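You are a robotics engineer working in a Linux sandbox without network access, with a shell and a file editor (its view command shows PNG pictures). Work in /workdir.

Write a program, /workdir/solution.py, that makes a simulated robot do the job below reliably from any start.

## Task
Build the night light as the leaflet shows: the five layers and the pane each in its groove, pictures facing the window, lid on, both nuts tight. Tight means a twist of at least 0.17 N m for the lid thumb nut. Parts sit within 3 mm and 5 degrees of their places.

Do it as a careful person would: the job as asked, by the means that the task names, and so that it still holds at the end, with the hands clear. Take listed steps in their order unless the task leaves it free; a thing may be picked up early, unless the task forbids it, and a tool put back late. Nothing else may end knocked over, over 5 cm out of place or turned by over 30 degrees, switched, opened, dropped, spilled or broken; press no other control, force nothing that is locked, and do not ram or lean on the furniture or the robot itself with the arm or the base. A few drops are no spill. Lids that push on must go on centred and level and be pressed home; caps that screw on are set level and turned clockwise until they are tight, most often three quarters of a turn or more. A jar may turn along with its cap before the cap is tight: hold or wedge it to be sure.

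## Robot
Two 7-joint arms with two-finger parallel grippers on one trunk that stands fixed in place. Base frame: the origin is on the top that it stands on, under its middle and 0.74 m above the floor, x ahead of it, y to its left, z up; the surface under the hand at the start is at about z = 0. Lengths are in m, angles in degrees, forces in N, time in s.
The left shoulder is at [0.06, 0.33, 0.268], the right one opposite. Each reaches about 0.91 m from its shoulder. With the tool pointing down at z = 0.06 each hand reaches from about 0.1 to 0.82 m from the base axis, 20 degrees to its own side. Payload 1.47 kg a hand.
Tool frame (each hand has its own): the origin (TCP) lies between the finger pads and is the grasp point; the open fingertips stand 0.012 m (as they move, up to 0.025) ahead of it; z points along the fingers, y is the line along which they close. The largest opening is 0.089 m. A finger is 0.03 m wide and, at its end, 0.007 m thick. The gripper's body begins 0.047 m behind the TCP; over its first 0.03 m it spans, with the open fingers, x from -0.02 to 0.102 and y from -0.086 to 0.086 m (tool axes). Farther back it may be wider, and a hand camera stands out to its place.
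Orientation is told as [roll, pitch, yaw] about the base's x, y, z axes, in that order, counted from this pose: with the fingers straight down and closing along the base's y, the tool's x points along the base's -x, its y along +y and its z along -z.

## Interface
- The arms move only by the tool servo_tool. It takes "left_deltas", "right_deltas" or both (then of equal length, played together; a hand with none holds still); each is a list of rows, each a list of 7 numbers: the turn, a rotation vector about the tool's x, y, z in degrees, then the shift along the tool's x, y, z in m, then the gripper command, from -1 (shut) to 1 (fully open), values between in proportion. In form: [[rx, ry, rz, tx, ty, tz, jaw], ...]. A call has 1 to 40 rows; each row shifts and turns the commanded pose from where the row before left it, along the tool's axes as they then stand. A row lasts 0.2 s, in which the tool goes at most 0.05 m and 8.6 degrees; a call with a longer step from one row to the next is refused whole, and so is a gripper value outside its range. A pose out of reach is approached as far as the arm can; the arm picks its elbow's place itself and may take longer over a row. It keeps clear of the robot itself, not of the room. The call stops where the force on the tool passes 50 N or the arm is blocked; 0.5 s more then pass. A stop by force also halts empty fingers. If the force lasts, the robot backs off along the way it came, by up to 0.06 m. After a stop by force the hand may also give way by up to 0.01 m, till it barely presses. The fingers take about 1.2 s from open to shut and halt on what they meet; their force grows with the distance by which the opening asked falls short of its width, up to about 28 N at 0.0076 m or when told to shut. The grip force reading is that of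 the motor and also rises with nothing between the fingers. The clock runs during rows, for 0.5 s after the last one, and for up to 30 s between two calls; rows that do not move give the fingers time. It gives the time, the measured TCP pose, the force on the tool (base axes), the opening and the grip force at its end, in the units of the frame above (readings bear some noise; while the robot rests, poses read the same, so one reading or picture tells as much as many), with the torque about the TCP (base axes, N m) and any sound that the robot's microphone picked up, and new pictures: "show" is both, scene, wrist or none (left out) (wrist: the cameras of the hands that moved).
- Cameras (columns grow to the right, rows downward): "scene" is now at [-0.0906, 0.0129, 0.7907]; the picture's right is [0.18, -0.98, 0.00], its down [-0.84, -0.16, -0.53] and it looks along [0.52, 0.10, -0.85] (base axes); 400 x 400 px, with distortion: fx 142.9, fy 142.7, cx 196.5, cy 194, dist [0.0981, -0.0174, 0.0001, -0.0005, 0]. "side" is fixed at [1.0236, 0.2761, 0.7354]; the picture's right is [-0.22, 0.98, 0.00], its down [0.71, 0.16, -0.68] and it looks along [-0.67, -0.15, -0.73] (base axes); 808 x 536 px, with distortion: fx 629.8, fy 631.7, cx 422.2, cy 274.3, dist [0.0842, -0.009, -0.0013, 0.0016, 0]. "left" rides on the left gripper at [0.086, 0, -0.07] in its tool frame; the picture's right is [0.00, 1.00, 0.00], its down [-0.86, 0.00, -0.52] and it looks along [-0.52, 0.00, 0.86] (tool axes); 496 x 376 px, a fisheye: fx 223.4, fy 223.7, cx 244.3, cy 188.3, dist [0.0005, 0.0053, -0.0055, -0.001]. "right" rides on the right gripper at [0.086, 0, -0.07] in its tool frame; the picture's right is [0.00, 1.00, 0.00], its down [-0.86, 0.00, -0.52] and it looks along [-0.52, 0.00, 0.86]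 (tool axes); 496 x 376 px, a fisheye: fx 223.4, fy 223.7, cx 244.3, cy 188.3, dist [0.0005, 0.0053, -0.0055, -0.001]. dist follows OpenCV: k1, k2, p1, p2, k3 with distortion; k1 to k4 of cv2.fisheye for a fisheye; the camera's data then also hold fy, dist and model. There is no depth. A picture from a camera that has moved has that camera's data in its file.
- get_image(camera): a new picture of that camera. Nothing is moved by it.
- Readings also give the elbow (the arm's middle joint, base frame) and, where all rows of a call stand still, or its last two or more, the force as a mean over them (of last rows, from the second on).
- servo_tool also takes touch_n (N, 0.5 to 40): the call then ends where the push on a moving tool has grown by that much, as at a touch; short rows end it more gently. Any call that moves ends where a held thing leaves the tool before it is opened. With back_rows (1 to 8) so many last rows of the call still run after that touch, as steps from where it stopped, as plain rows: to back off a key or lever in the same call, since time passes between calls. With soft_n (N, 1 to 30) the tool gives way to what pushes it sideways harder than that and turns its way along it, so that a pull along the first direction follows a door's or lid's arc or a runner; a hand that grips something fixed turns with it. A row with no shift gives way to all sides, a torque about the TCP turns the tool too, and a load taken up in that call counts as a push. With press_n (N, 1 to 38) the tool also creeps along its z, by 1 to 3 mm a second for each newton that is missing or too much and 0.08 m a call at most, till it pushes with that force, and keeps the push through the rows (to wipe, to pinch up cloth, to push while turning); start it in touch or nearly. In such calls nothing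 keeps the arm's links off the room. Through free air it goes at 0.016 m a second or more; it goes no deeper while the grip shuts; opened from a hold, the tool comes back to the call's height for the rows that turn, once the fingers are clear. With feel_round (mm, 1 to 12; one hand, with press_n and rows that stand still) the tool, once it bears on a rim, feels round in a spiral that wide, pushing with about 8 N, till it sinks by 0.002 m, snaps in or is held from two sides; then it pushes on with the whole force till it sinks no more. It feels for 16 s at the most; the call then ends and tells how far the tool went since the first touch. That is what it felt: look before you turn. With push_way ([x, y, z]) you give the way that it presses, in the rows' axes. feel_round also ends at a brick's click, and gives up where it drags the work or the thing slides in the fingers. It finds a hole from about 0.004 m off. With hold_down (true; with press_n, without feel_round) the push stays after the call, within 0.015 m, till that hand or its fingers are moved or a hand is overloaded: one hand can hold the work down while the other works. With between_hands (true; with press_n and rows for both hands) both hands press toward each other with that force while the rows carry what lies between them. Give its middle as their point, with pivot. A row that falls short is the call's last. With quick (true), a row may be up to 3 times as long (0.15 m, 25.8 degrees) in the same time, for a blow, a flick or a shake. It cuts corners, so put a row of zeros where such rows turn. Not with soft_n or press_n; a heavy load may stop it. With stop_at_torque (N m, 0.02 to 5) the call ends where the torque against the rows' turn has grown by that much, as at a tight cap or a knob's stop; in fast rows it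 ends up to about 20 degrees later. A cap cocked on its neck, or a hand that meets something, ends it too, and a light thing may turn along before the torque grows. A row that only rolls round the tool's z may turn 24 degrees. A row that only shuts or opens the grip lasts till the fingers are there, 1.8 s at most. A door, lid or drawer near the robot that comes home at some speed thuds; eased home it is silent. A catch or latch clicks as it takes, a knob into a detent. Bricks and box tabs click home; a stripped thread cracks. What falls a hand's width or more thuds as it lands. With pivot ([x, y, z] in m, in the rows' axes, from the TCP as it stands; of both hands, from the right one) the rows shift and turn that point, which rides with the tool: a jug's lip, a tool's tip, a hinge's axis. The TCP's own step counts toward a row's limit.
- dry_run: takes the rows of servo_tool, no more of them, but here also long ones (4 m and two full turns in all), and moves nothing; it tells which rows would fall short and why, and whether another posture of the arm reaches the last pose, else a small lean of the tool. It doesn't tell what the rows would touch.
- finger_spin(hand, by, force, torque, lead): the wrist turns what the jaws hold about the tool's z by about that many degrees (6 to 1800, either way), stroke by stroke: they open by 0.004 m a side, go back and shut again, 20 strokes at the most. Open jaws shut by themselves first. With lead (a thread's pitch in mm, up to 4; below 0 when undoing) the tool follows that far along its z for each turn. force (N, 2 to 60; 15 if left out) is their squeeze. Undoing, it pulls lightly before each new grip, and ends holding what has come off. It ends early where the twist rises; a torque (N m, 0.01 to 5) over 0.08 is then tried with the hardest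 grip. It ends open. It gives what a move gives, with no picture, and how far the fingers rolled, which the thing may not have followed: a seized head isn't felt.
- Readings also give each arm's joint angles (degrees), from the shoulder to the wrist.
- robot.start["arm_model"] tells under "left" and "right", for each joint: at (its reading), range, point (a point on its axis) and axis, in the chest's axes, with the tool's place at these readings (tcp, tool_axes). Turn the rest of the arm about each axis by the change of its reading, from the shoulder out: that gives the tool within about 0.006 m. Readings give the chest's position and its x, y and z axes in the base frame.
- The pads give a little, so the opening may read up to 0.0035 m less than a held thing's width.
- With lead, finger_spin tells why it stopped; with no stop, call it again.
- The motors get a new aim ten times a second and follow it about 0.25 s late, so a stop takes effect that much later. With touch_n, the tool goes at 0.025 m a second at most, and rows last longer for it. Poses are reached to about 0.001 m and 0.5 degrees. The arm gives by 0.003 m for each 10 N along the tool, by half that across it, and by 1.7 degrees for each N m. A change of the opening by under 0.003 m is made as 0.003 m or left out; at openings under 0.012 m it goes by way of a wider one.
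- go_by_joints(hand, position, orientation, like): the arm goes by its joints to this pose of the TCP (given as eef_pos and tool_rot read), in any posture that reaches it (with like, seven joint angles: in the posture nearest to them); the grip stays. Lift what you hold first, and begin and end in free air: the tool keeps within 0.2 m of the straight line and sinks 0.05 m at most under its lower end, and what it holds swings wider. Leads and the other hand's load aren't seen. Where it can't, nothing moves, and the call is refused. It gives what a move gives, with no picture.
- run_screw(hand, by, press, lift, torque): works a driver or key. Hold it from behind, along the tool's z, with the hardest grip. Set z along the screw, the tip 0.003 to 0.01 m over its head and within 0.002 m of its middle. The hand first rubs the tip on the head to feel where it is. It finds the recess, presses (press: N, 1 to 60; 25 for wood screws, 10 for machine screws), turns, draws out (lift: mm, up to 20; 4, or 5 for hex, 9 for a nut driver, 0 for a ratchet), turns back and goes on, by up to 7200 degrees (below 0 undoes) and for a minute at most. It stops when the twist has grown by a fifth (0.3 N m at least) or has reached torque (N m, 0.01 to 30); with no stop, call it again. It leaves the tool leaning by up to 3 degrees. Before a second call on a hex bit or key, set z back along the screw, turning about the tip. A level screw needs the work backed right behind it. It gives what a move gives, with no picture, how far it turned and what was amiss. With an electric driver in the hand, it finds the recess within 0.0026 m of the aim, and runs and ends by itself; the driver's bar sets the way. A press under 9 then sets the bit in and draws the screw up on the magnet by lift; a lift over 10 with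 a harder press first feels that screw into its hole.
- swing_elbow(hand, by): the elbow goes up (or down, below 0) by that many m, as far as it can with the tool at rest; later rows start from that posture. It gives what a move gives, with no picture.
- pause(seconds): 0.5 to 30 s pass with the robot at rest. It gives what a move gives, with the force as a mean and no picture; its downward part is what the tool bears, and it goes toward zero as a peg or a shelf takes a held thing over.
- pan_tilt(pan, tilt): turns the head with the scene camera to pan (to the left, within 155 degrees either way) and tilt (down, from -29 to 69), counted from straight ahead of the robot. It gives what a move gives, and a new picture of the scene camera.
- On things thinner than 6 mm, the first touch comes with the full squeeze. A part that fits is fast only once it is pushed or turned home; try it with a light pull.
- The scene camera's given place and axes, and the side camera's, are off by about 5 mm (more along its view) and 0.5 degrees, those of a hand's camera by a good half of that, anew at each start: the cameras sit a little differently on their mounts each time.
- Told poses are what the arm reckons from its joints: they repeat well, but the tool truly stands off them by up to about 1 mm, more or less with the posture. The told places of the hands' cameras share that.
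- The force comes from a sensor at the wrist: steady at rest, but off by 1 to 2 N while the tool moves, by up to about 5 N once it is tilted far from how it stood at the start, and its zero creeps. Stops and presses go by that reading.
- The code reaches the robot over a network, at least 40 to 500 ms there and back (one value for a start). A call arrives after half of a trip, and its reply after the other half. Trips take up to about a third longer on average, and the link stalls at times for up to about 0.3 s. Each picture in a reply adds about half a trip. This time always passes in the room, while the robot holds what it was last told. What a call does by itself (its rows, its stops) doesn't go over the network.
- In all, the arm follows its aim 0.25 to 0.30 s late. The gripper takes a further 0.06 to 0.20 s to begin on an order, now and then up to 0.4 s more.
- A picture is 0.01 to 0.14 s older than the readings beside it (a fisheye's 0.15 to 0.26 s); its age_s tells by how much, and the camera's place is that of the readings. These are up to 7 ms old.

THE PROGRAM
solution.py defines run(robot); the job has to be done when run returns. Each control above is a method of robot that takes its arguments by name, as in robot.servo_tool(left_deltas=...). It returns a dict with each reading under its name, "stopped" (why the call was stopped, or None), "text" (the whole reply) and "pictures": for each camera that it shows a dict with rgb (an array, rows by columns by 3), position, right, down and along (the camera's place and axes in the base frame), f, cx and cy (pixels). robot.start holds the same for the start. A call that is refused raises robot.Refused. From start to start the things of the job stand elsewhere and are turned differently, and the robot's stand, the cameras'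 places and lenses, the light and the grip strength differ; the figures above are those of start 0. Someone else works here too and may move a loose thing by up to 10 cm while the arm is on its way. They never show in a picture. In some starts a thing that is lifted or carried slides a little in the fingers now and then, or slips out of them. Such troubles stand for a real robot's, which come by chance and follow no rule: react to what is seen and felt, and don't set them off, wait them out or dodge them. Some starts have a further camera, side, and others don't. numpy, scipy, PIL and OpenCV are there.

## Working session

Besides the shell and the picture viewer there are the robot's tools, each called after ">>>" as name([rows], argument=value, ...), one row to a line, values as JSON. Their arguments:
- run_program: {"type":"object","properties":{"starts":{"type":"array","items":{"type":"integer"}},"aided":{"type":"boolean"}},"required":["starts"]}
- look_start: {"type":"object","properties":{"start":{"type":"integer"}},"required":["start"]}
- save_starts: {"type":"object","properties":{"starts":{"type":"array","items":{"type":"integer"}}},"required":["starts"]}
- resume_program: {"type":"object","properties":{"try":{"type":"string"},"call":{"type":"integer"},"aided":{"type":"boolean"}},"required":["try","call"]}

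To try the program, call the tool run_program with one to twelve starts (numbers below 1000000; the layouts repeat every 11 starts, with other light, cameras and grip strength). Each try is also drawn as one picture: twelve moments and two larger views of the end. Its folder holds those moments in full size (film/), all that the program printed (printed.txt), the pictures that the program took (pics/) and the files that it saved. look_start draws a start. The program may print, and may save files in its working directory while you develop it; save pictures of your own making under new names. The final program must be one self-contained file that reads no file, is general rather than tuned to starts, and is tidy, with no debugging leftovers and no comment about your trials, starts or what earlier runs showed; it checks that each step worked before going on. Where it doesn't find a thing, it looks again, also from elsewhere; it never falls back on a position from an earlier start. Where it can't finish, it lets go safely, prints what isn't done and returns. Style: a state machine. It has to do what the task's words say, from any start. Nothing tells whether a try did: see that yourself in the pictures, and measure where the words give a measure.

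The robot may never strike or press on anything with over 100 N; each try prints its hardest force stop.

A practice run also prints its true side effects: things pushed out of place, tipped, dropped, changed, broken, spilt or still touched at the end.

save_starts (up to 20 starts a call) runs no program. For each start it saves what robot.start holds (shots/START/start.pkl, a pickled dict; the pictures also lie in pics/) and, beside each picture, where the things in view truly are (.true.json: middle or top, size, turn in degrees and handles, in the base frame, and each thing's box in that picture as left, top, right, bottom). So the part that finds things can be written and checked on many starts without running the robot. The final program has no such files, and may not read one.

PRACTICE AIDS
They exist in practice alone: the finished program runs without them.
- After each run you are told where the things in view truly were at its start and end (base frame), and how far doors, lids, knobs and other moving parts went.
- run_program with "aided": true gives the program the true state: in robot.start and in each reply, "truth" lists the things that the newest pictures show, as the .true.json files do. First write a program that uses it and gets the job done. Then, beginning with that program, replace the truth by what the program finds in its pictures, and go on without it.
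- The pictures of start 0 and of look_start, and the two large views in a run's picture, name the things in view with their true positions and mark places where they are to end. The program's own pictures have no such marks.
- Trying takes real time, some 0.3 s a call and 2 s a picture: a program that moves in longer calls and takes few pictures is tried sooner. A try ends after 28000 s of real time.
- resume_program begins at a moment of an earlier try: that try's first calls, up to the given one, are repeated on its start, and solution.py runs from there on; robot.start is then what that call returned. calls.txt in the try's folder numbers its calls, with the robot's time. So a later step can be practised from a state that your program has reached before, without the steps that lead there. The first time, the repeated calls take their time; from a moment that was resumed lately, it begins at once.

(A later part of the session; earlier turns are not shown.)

View /workdir/m_side.png

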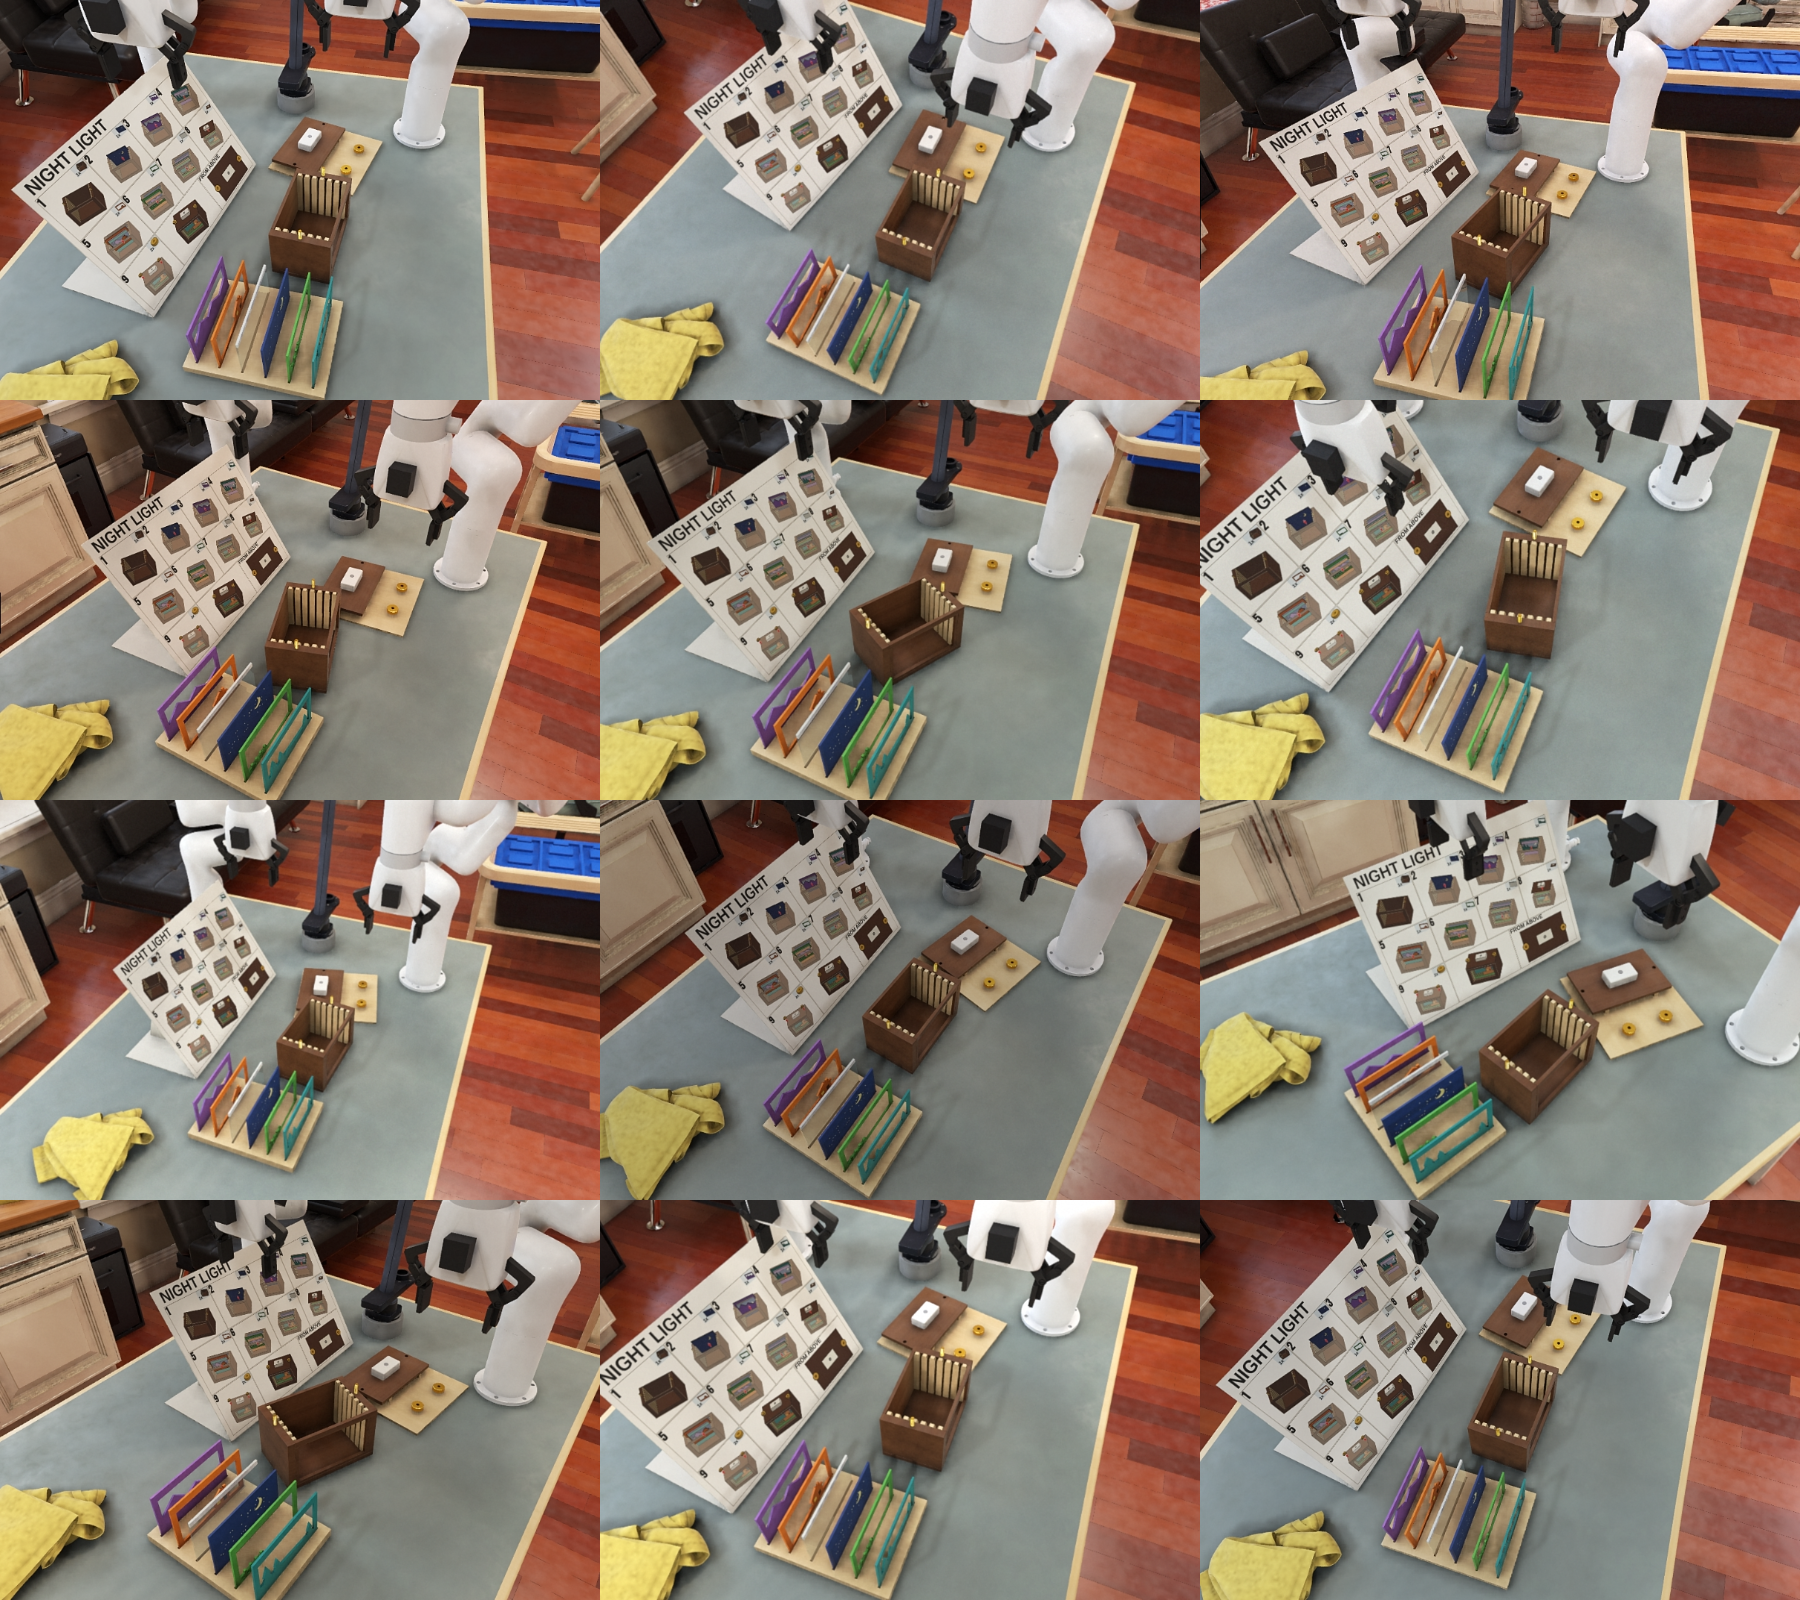

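View /workdir/m_scene.png

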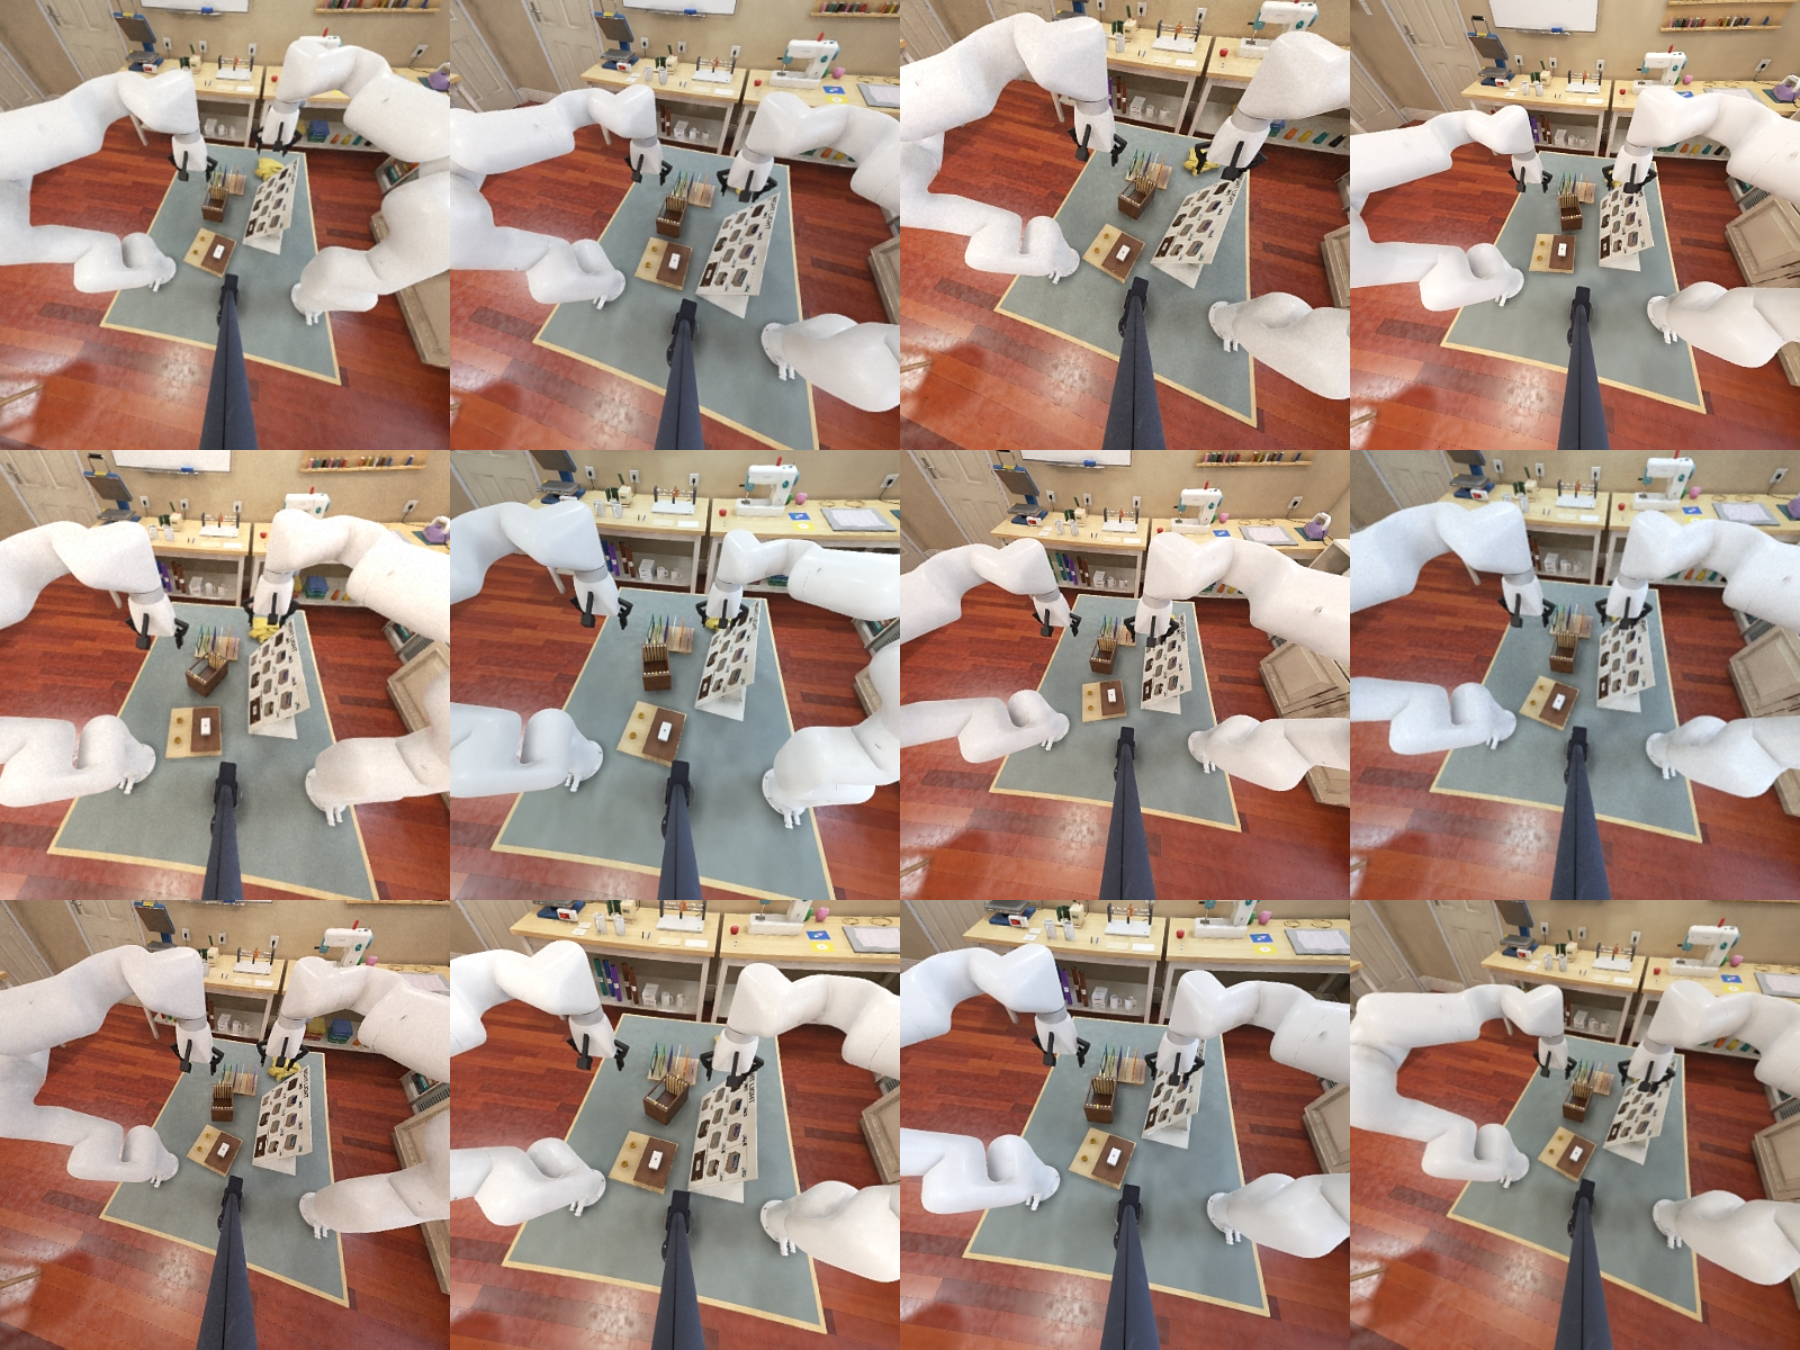

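```bash
cd /workdir; cat shots/5/pics/*.true.json | python3 -c "
import sys,re
s=sys.stdin.read()
for m in re.findall(r'\{\"name[^{}]*\}',s):
    if 'size' not in m: print(m)
"; cat shots/*/pics/*.true.json | grep -o '"name": "[^"]*"' | sort | uniq -c; ls shots/*/pics/000_side.png | wc -l
```

```text
{"name": "yellow t-shirt", "centre": [0.846, -0.152, 0.023], "corners": [[0.741, -0.145, 0.002], [0.887, -0.266, 0.005], [0.944, -0.076, 0.014], [0.79, -0.053, 0.023]], "top_z": 0.06, "own_corners": [[0.935, -0.133, 0.002], [0.865, -0.074, 0.015], [0.791, -0.065, 0.011], [0.881, -0.254, 0.001]], "lies_open": 0.24, "neck": [0.739, -0.12, 0.014], "box": [91, 241, 131, 285]}
{"name": "yellow t-shirt", "centre": [0.846, -0.152, 0.023], "corners": [[0.741, -0.145, 0.002], [0.887, -0.266, 0.005], [0.944, -0.076, 0.014], [0.79, -0.053, 0.023]], "top_z": 0.06, "own_corners": [[0.935, -0.133, 0.002], [0.865, -0.074, 0.015], [0.791, -0.065, 0.011], [0.881, -0.254, 0.001]], "lies_open": 0.24, "neck": [0.739, -0.12, 0.014], "box": [176, 234, 256, 294]}
{"name": "yellow t-shirt", "centre": [0.846, -0.152, 0.023], "corners": [[0.741, -0.145, 0.002], [0.887, -0.266, 0.005], [0.944, -0.076, 0.014], [0.79, -0.053, 0.023]], "top_z": 0.06, "own_corners": [[0.935, -0.133, 0.002], [0.865, -0.074, 0.015], [0.791, -0.065, 0.011], [0.881, -0.254, 0.001]], "lies_open": 0.24, "neck": [0.739, -0.12, 0.014], "box": [227, 144, 256, 162]}
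{"name": "yellow t-shirt", "centre": [0.846, -0.152, 0.023], "corners": [[0.741, -0.145, 0.002], [0.887, -0.266, 0.005], [0.944, -0.076, 0.014], [0.79, -0.053, 0.023]], "top_z": 0.06, "own_corners": [[0.935, -0.133, 0.002], [0.865, -0.074, 0.015], [0.791, -0.065, 0.011], [0.881, -0.254, 0.001]], "lies_open": 0.24, "neck": [0.739, -0.12, 0.014], "box": [-4, 392, 169, 559]}
     76 "name": "cottage layer"
     76 "name": "forest layer"
     76 "name": "lamp lid board"
     76 "name": "lamp lid"
     36 "name": "layer rack"
    152 "name": "lid thumb nut"
     76 "name": "meadow layer"
     76 "name": "mountain layer"
     76 "name": "night light case"
     76 "name": "night light leaflet"
     76 "name": "night light pane"
     76 "name": "sky layer"
      4 "name": "yellow t-shirt"
19
```

```bash
mkdir -p /workdir/dev; cd /workdir; cat > dev/base.py <<'E'
import json, pickle, math
import numpy as np, cv2
from scipy.spatial.transform import Rotation as Rot
R0=np.diag([-1.,1,-1])
def rot_of(rpy): return Rot.from_euler('xyz',rpy,degrees=True).as_matrix()@R0
def rpy_of(R): return Rot.from_matrix(R@R0).as_euler('xyz',degrees=True)
class Arm:
    def __init__(s,robot,hand='left'):
        s.r=robot; s.h=hand; s.last=robot.start; s.jaw=1.0; s.n=0
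    @property
    def p(s): return np.array(s.last[s.h+'_eef_pos'])
    @property
    def R(s): return rot_of(s.last[s.h+'_tool_rot'])
    def rows(s,p,R,step=0.04,ang=7.5,p0=None,R0_=None):
        p0=s.p if p0 is None else p0; Ra=s.R if R0_ is None else R0_
        rv=Rot.from_matrix(Ra.T@R).as_rotvec()
        n=max(1,math.ceil(np.linalg.norm(p-p0)/step),math.ceil(np.degrees(np.linalg.norm(rv))/ang))
        out=[]
        for i in range(n):
            Ri=Ra@Rot.from_rotvec(rv*i/n).as_matrix()
            out.append([*np.degrees(rv/n).tolist(),*(Ri.T@(p-p0)/n).tolist(),s.jaw])
        return out
    def servo(s,rows,**k):
        s.last=s.r.servo_tool(**{s.h+'_deltas':rows},**k); return s.last
    def go(s,p,rpy=(0,0,0),step=0.04,**k):
        p=np.array(p,float); R=rot_of(rpy)
        rows=s.rows(p,R,step)
        while len(rows)>40:
            s.servo(rows[:40]); rows=s.rows(p,R,step)
        s.servo(rows,**k)
        print('go',np.round(p,4),rpy,'->',s.last[s.h+'_eef_pos'],s.last[s.h+'_tool_rot'],s.last[s.h+'_force'],s.last['stopped'],s.last[s.h+'_joint angles'])
        return s.last
    def grip(s,j,**k):
        s.jaw=j; return s.servo([[0,0,0,0,0,0,j]],**k)
    def snap(s,name,cam=None):
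        cam=cam or s.h
        r=s.r.get_image(camera=cam)
        d=dict(r['pictures'][cam]); d['p']=s.p; d['R']=s.R; d['truth']=r.get('truth'); d['w']=s.last[s.h+'_grip_width']
        pickle.dump(d,open(name+'.pkl','wb'))
        return d
E
cat > dev/e1.py <<'E'
def run(robot):
    a=Arm(robot)
    T={t['name']:t for t in robot.start['truth']} if isinstance(robot.start['truth'],list) else None
    print(robot.start['truth'])
    a.go([0.45,0.14,0.25]); print(a.last['text']); a.snap('case_a')
    a.go([0.50,0.146,0.18]); a.snap('case_b')
    a.go([0.44,0.146,0.17]); a.snap('case_c')
    a.go([0.70,0.115,0.22]); a.snap('rack_a')
    a.go([0.67,0.115,0.15]); a.snap('rack_b')
    a.go([0.45,0.14,0.25])
    a.go([0.25,0.12,0.2]); a.snap('board_a')
    a.go([0.22,0.09,0.1]); a.snap('board_b')
    a.go([0.22,0.19,0.06]); a.snap('board_c')
    a.go([0.3,0.2,0.28])
    a.go([0.45,0.06,0.24],(0,0,-90)); a.snap('leaf_a')
    a.go([0.45,0.0,0.22],(-20,0,0)); a.snap('leaf_b')
    r=robot.get_image(camera='left'); print(r.keys()); print(r['text'])
E
cat dev/base.py dev/e1.py > solution.py
```

```text
(no output)
```

>>> run_program(starts=[0], aided=true)

```text
start 0: the program ran to its end; ended at 25 s after 23 calls; force stops 0; side effects: none; picture: runs/002_start0/film.png
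truly, at the start (base frame, m): night light case middle [0.457, 0.146, 0.066], turned 177.0 degrees; sky layer middle [0.67, 0.134, 0.054], turned -180.0 degrees; mountain layer middle [0.67, 0.02, 0.054], turned -180.0 degrees; forest layer middle [0.67, 0.21, 0.054], turned -180.0 degrees; cottage layer middle [0.67, 0.058, 0.054], turned -180.0 degrees; meadow layer middle [0.67, 0.172, 0.054], turned -180.0 degrees; night light pane middle [0.67, 0.096, 0.054], turned -180.0 degrees; lamp lid middle [0.184, 0.079, 0.03], turned 168.0 degrees; lid thumb nut middle [0.246, 0.178, 0.013], turned 78.0 degrees; lid thumb nut middle [0.168, 0.195, 0.013], turned 78.0 degrees; night light leaflet middle [0.458, -0.155, 0.133], turned 172.0 degrees; lamp lid board middle [0.193, 0.123, 0.008], turned 168.0 degrees
truly, at the end (base frame, m): night light case middle [0.457, 0.146, 0.066], turned 177.0 degrees; sky layer middle [0.67, 0.134, 0.054], turned -180.0 degrees; mountain layer middle [0.67, 0.02, 0.054], turned -180.0 degrees; forest layer middle [0.67, 0.21, 0.054], turned -180.0 degrees; cottage layer middle [0.67, 0.058, 0.054], turned -180.0 degrees; meadow layer middle [0.67, 0.172, 0.054], turned -180.0 degrees; night light pane middle [0.67, 0.096, 0.054], turned -180.0 degrees; lamp lid middle [0.184, 0.079, 0.03], turned 168.0 degrees; lid thumb nut middle [0.246, 0.178, 0.013], turned 78.0 degrees; lid thumb nut middle [0.168, 0.195, 0.013], turned 78.0 degrees; night light leaflet middle [0.458, -0.155, 0.133], turned 172.0 degrees; layer rack middle [0.67, 0.115, 0.008], turned -180.0 degrees; lamp lid board middle [0.193, 0.123, 0.008], turned 168.0 degrees
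one [58.8, -8.7, -31.1, 121.3, -4.9, 66.3, -150.0]
time_s: 1.6
left_eef_pos: [0.4507, 0.1398, 0.2502]
left_tool_rot: [0.1, 0.1, 0.0]
left_force: [-0.1, 0.4, 0.2]
left_torque: [-0.06, -0.02, 0.0]
left_grip_width: 0.0887
left_grip_force: 0.1
left_joint angles: [58.8, -8.7, -31.1, 121.3, -4.9, 66.3, -150.0]
left_elbow: [0.0829, 0.344, 0.5641]
right_eef_pos: [0.5108, -0.0793, 0.3833]
right_tool_rot: [0.0, 0.0, 0.0]
right_force: [-0.1, 0.0, -0.1]
right_torque: [0.0, -0.01, 0.0]
right_grip_width: 0.0887
right_grip_force: 0.1
right_joint angles: [-1.9, 10.9, 36.0, 80.3, -6.4, 90.9, -146.5]
right_elbow: [0.1579, -0.302, 0.548]
left joints allow a turn about the tool's z of: [70.0, -330.0]
chest position: [0.0, 0.0002, 0.2679]
chest axes: [[1.0, 0.0, 0.0], [0.0, 1.0, 0.0], [0.0, 0.0, 1.0]]
head pan, tilt: [10.6, 58.2]
go [0.5   0.146 0.18 ] (0, 0, 0) -> [0.4997, 0.1461, 0.1795] [0.0, 0.0, 0.1] [-0.4, 0.5, -0.2] None [55.8, 5.1, -33.8, 120.2, 3.4, 55.6, -159.8]
go [0.44  0.146 0.17 ] (0, 0, 0) -> [0.4393, 0.1451, 0.1704] [0.0, -0.1, 0.0] [0.1, 0.1, -0.2] None [57.4, -5.8, -30.9, 132.5, -3.8, 52.4, -151.1]
go [0.7   0.115 0.22 ] (0, 0, 0) -> [0.6998, 0.1149, 0.2198] [0.1, 0.1, 0.0] [-0.2, 0.0, 0.2] None [31.7, 50.0, -29.1, 48.5, 21.9, 85.8, -169.8]
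go [0.67  0.115 0.15 ] (0, 0, 0) -> [0.6702, 0.1148, 0.1505] [0.0, -0.1, 0.0] [-0.1, 0.3, -0.3] None [38.6, 42.5, -29.0, 73.7, 20.5, 68.8, -171.3]
go [0.45 0.14 0.25] (0, 0, 0) -> [0.4507, 0.1415, 0.2494] [-0.2, -0.2, -0.1] [0.0, 0.1, 0.2] None [60.0, -9.2, -32.4, 121.9, -5.3, 65.8, -150.0]
go [0.25 0.12 0.2 ] (0, 0, 0) -> [0.2493, 0.1197, 0.2006] [-0.2, -0.2, 0.0] [-0.1, 0.1, -0.1] None [63.9, -38.2, -14.4, 153.9, -9.9, 63.5, -123.2]
go [0.22 0.09 0.1 ] (0, 0, 0) -> [0.2191, 0.0905, 0.0999] [0.4, 0.1, 0.0] [-0.2, 0.3, 0.1] None [67.6, -23.8, -12.3, 162.9, -7.7, 41.1, -117.7]
go [0.22 0.19 0.06] (0, 0, 0) -> [0.22, 0.1894, 0.0596] [-0.5, 0.2, 0.0] [0.5, -0.2, -0.5] None [53.5, -36.8, -19.7, 179.0, -18.5, 37.5, -127.7]
go [0.3  0.2  0.28] (0, 0, 0) -> [0.3003, 0.1986, 0.2806] [0.1, -0.1, -0.1] [0.1, 0.1, 0.0] None [54.5, -44.0, -18.9, 142.8, -13.3, 79.9, -137.0]
go [0.45 0.06 0.24] (0, 0, -90) -> [0.4391, 0.0718, 0.2421] [-0.1, 0.3, -83.2] [0.2, 0.2, -0.5] None [160.1, -99.3, -48.5, 109.4, -84.9, 132.4, -175.2]
go [0.45 0.   0.22] (-20, 0, 0) -> [0.45, -0.0012, 0.2192] [-20.2, -0.2, 0.0] [0.0, 0.2, -0.2] None [147.0, -94.1, -64.1, 115.9, -80.0, 94.9, -95.8]
dict_keys(['stopped', 'text', 'taken', 'truth', 'pictures'])
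taken
```

```bash
cd /workdir; ls -R runs/002_start0 | head -80; cat runs/002_start0/calls.txt; head -c 600 runs/002_start0/printed.txt; ls
```

```text
runs/002_start0:
board_a.pkl
board_b.pkl
board_c.pkl
calls.txt
case_a.pkl
case_b.pkl
case_c.pkl
film
film.png
leaf_a.pkl
leaf_b.pkl
pics
printed.txt
rack_a.pkl
rack_b.pkl
solution.py

runs/002_start0/film:
00_0s.png
01_0s.png
02_7s.png
03_7s.png
04_7s.png
05_12s.png
06_12s.png
07_21s.png
08_21s.png
09_21s.png
10_25s.png
11_25s.png

runs/002_start0/pics:
000_left.json
000_left.png
000_right.json
000_right.png
000_scene.json
000_scene.png
000_side.json
000_side.png
002_left.json
002_left.png
004_left.json
004_left.png
006_left.json
006_left.png
009_left.json
009_left.png
011_left.json
011_left.png
015_left.json
015_left.png
017_left.json
017_left.png
019_left.json
019_left.png
023_left.json
023_left.png
025_left.json
025_left.png
026_left.json
026_left.png
1 1.6 s servo_tool
2 1.7 s get_image
3 3.1 s servo_tool
4 3.2 s get_image
5 4.4 s servo_tool
6 4.5 s get_image
7 6.5 s servo_tool
8 6.6 s get_image
9 7.8 s servo_tool
10 7.9 s get_image
11 10.1 s servo_tool
12 12.1 s servo_tool
13 12.1 s get_image
14 13.4 s servo_tool
15 13.5 s get_image
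16 14.7 s servo_tool
17 14.8 s get_image
18 16.7 s servo_tool
19 20.5 s servo_tool
20 20.6 s get_image
21 24.5 s servo_tool
22 24.5 s get_image
23 24.6 s get_image
[{'name': 'night light case', 'centre': [0.457, 0.146, 0.066], 'size': [0.176, 0.112, 0.132], 'yaw': 177.0, 'tilt': 0, 'foot_top_z': [0.0, 0.132]}, {'name': 'sky layer', 'centre': [0.67, 0.134, 0.054], 'size': [0.146, 0.003, 0.099], 'yaw': -180.0, 'tilt': 0, 'foot_top_z': [0.004, 0.103]}, {'name': 'mountain layer', 'centre': [0.67, 0.02, 0.054], 'size': [0.146, 0.003, 0.099], 'yaw': -180.0, 'tilt': 0, 'foot_top_z': [0.004, 0.103]}, {'name': 'forest layer', 'centre': [0.67, 0.21, 0.054], 'size': [0.146, 0.003, 0.099], 'yaw': -180.0, 'tilt': 0, 'foot_top_z': [0.004, 0.103]}, {'name': 'cottage ladev
m_scene.png
m_side.png
pics
runs
shots
solution.py
start0
```

View /workdir/runs/002_start0/film.png

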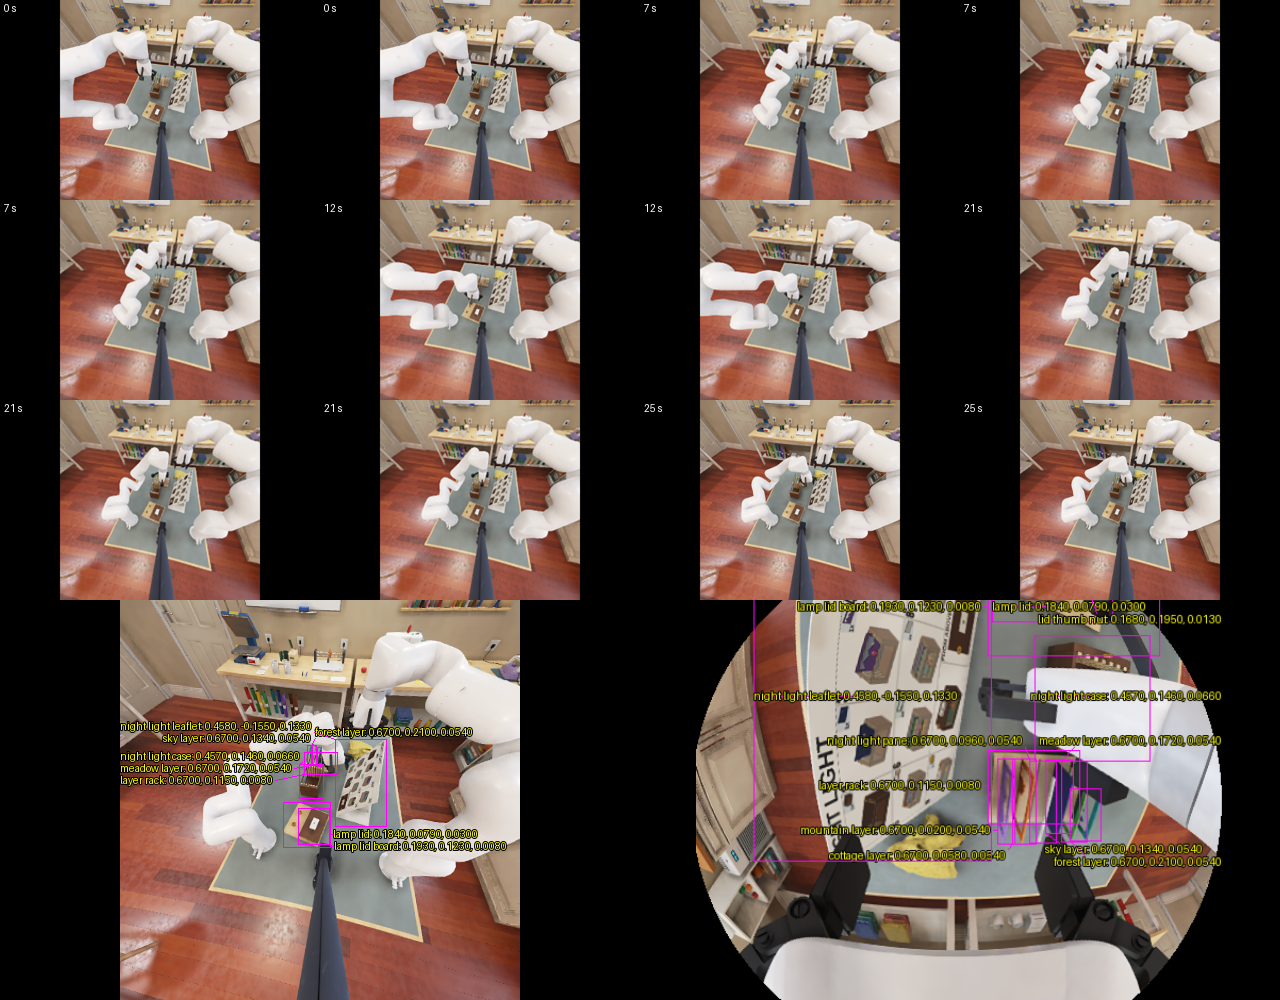

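```bash
cd /workdir; cat > dev/mont.py <<'E'
import sys,pickle,cv2,numpy as np
def load(f):
    if f.endswith('.pkl'): return cv2.cvtColor(pickle.load(open(f,'rb'))['rgb'],cv2.COLOR_RGB2BGR)
    return cv2.imread(f)
def mont(ims,cols,out):
    h=max(i.shape[0] for i in ims); w=max(i.shape[1] for i in ims)
    ims=[cv2.copyMakeBorder(i,0,h-i.shape[0],0,w-i.shape[1],cv2.BORDER_CONSTANT) for i in ims]
    while len(ims)%cols: ims.append(np.zeros_like(ims[0]))
    cv2.imwrite(out,np.vstack([np.hstack(ims[i:i+cols]) for i in range(0,len(ims),cols)]))
if __name__=='__main__':
    out,scale,cols=sys.argv[1],float(sys.argv[2]),int(sys.argv[3])
    ims=[]
    for f in sys.argv[4:]:
        crop=None
        if ':' in f: f,c=f.split(':'); crop=list(map(int,c.split(',')))
        im=load(f)
        if crop: im=im[crop[1]:crop[3],crop[0]:crop[2]]
        im=cv2.resize(im,None,fx=scale,fy=scale,interpolation=cv2.INTER_CUBIC)
        cv2.putText(im,f.split('/')[-1],(4,14),0,0.5,(0,255,255),1)
        ims.append(im)
    mont(ims,cols,out)
E
R=runs/002_start0; python3 dev/mont.py v1.png 1.8 2 $R/case_a.pkl $R/case_b.pkl $R/case_c.pkl $R/rack_a.pkl; python3 dev/mont.py v2.png 1.8 2 $R/rack_b.pkl $R/board_a.pkl $R/board_b.pkl $R/board_c.pkl;  python3 dev/mont.py v3.png 2 2 $R/leaf_a.pkl $R/leaf_b.pkl
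```

```text
(no output)
```

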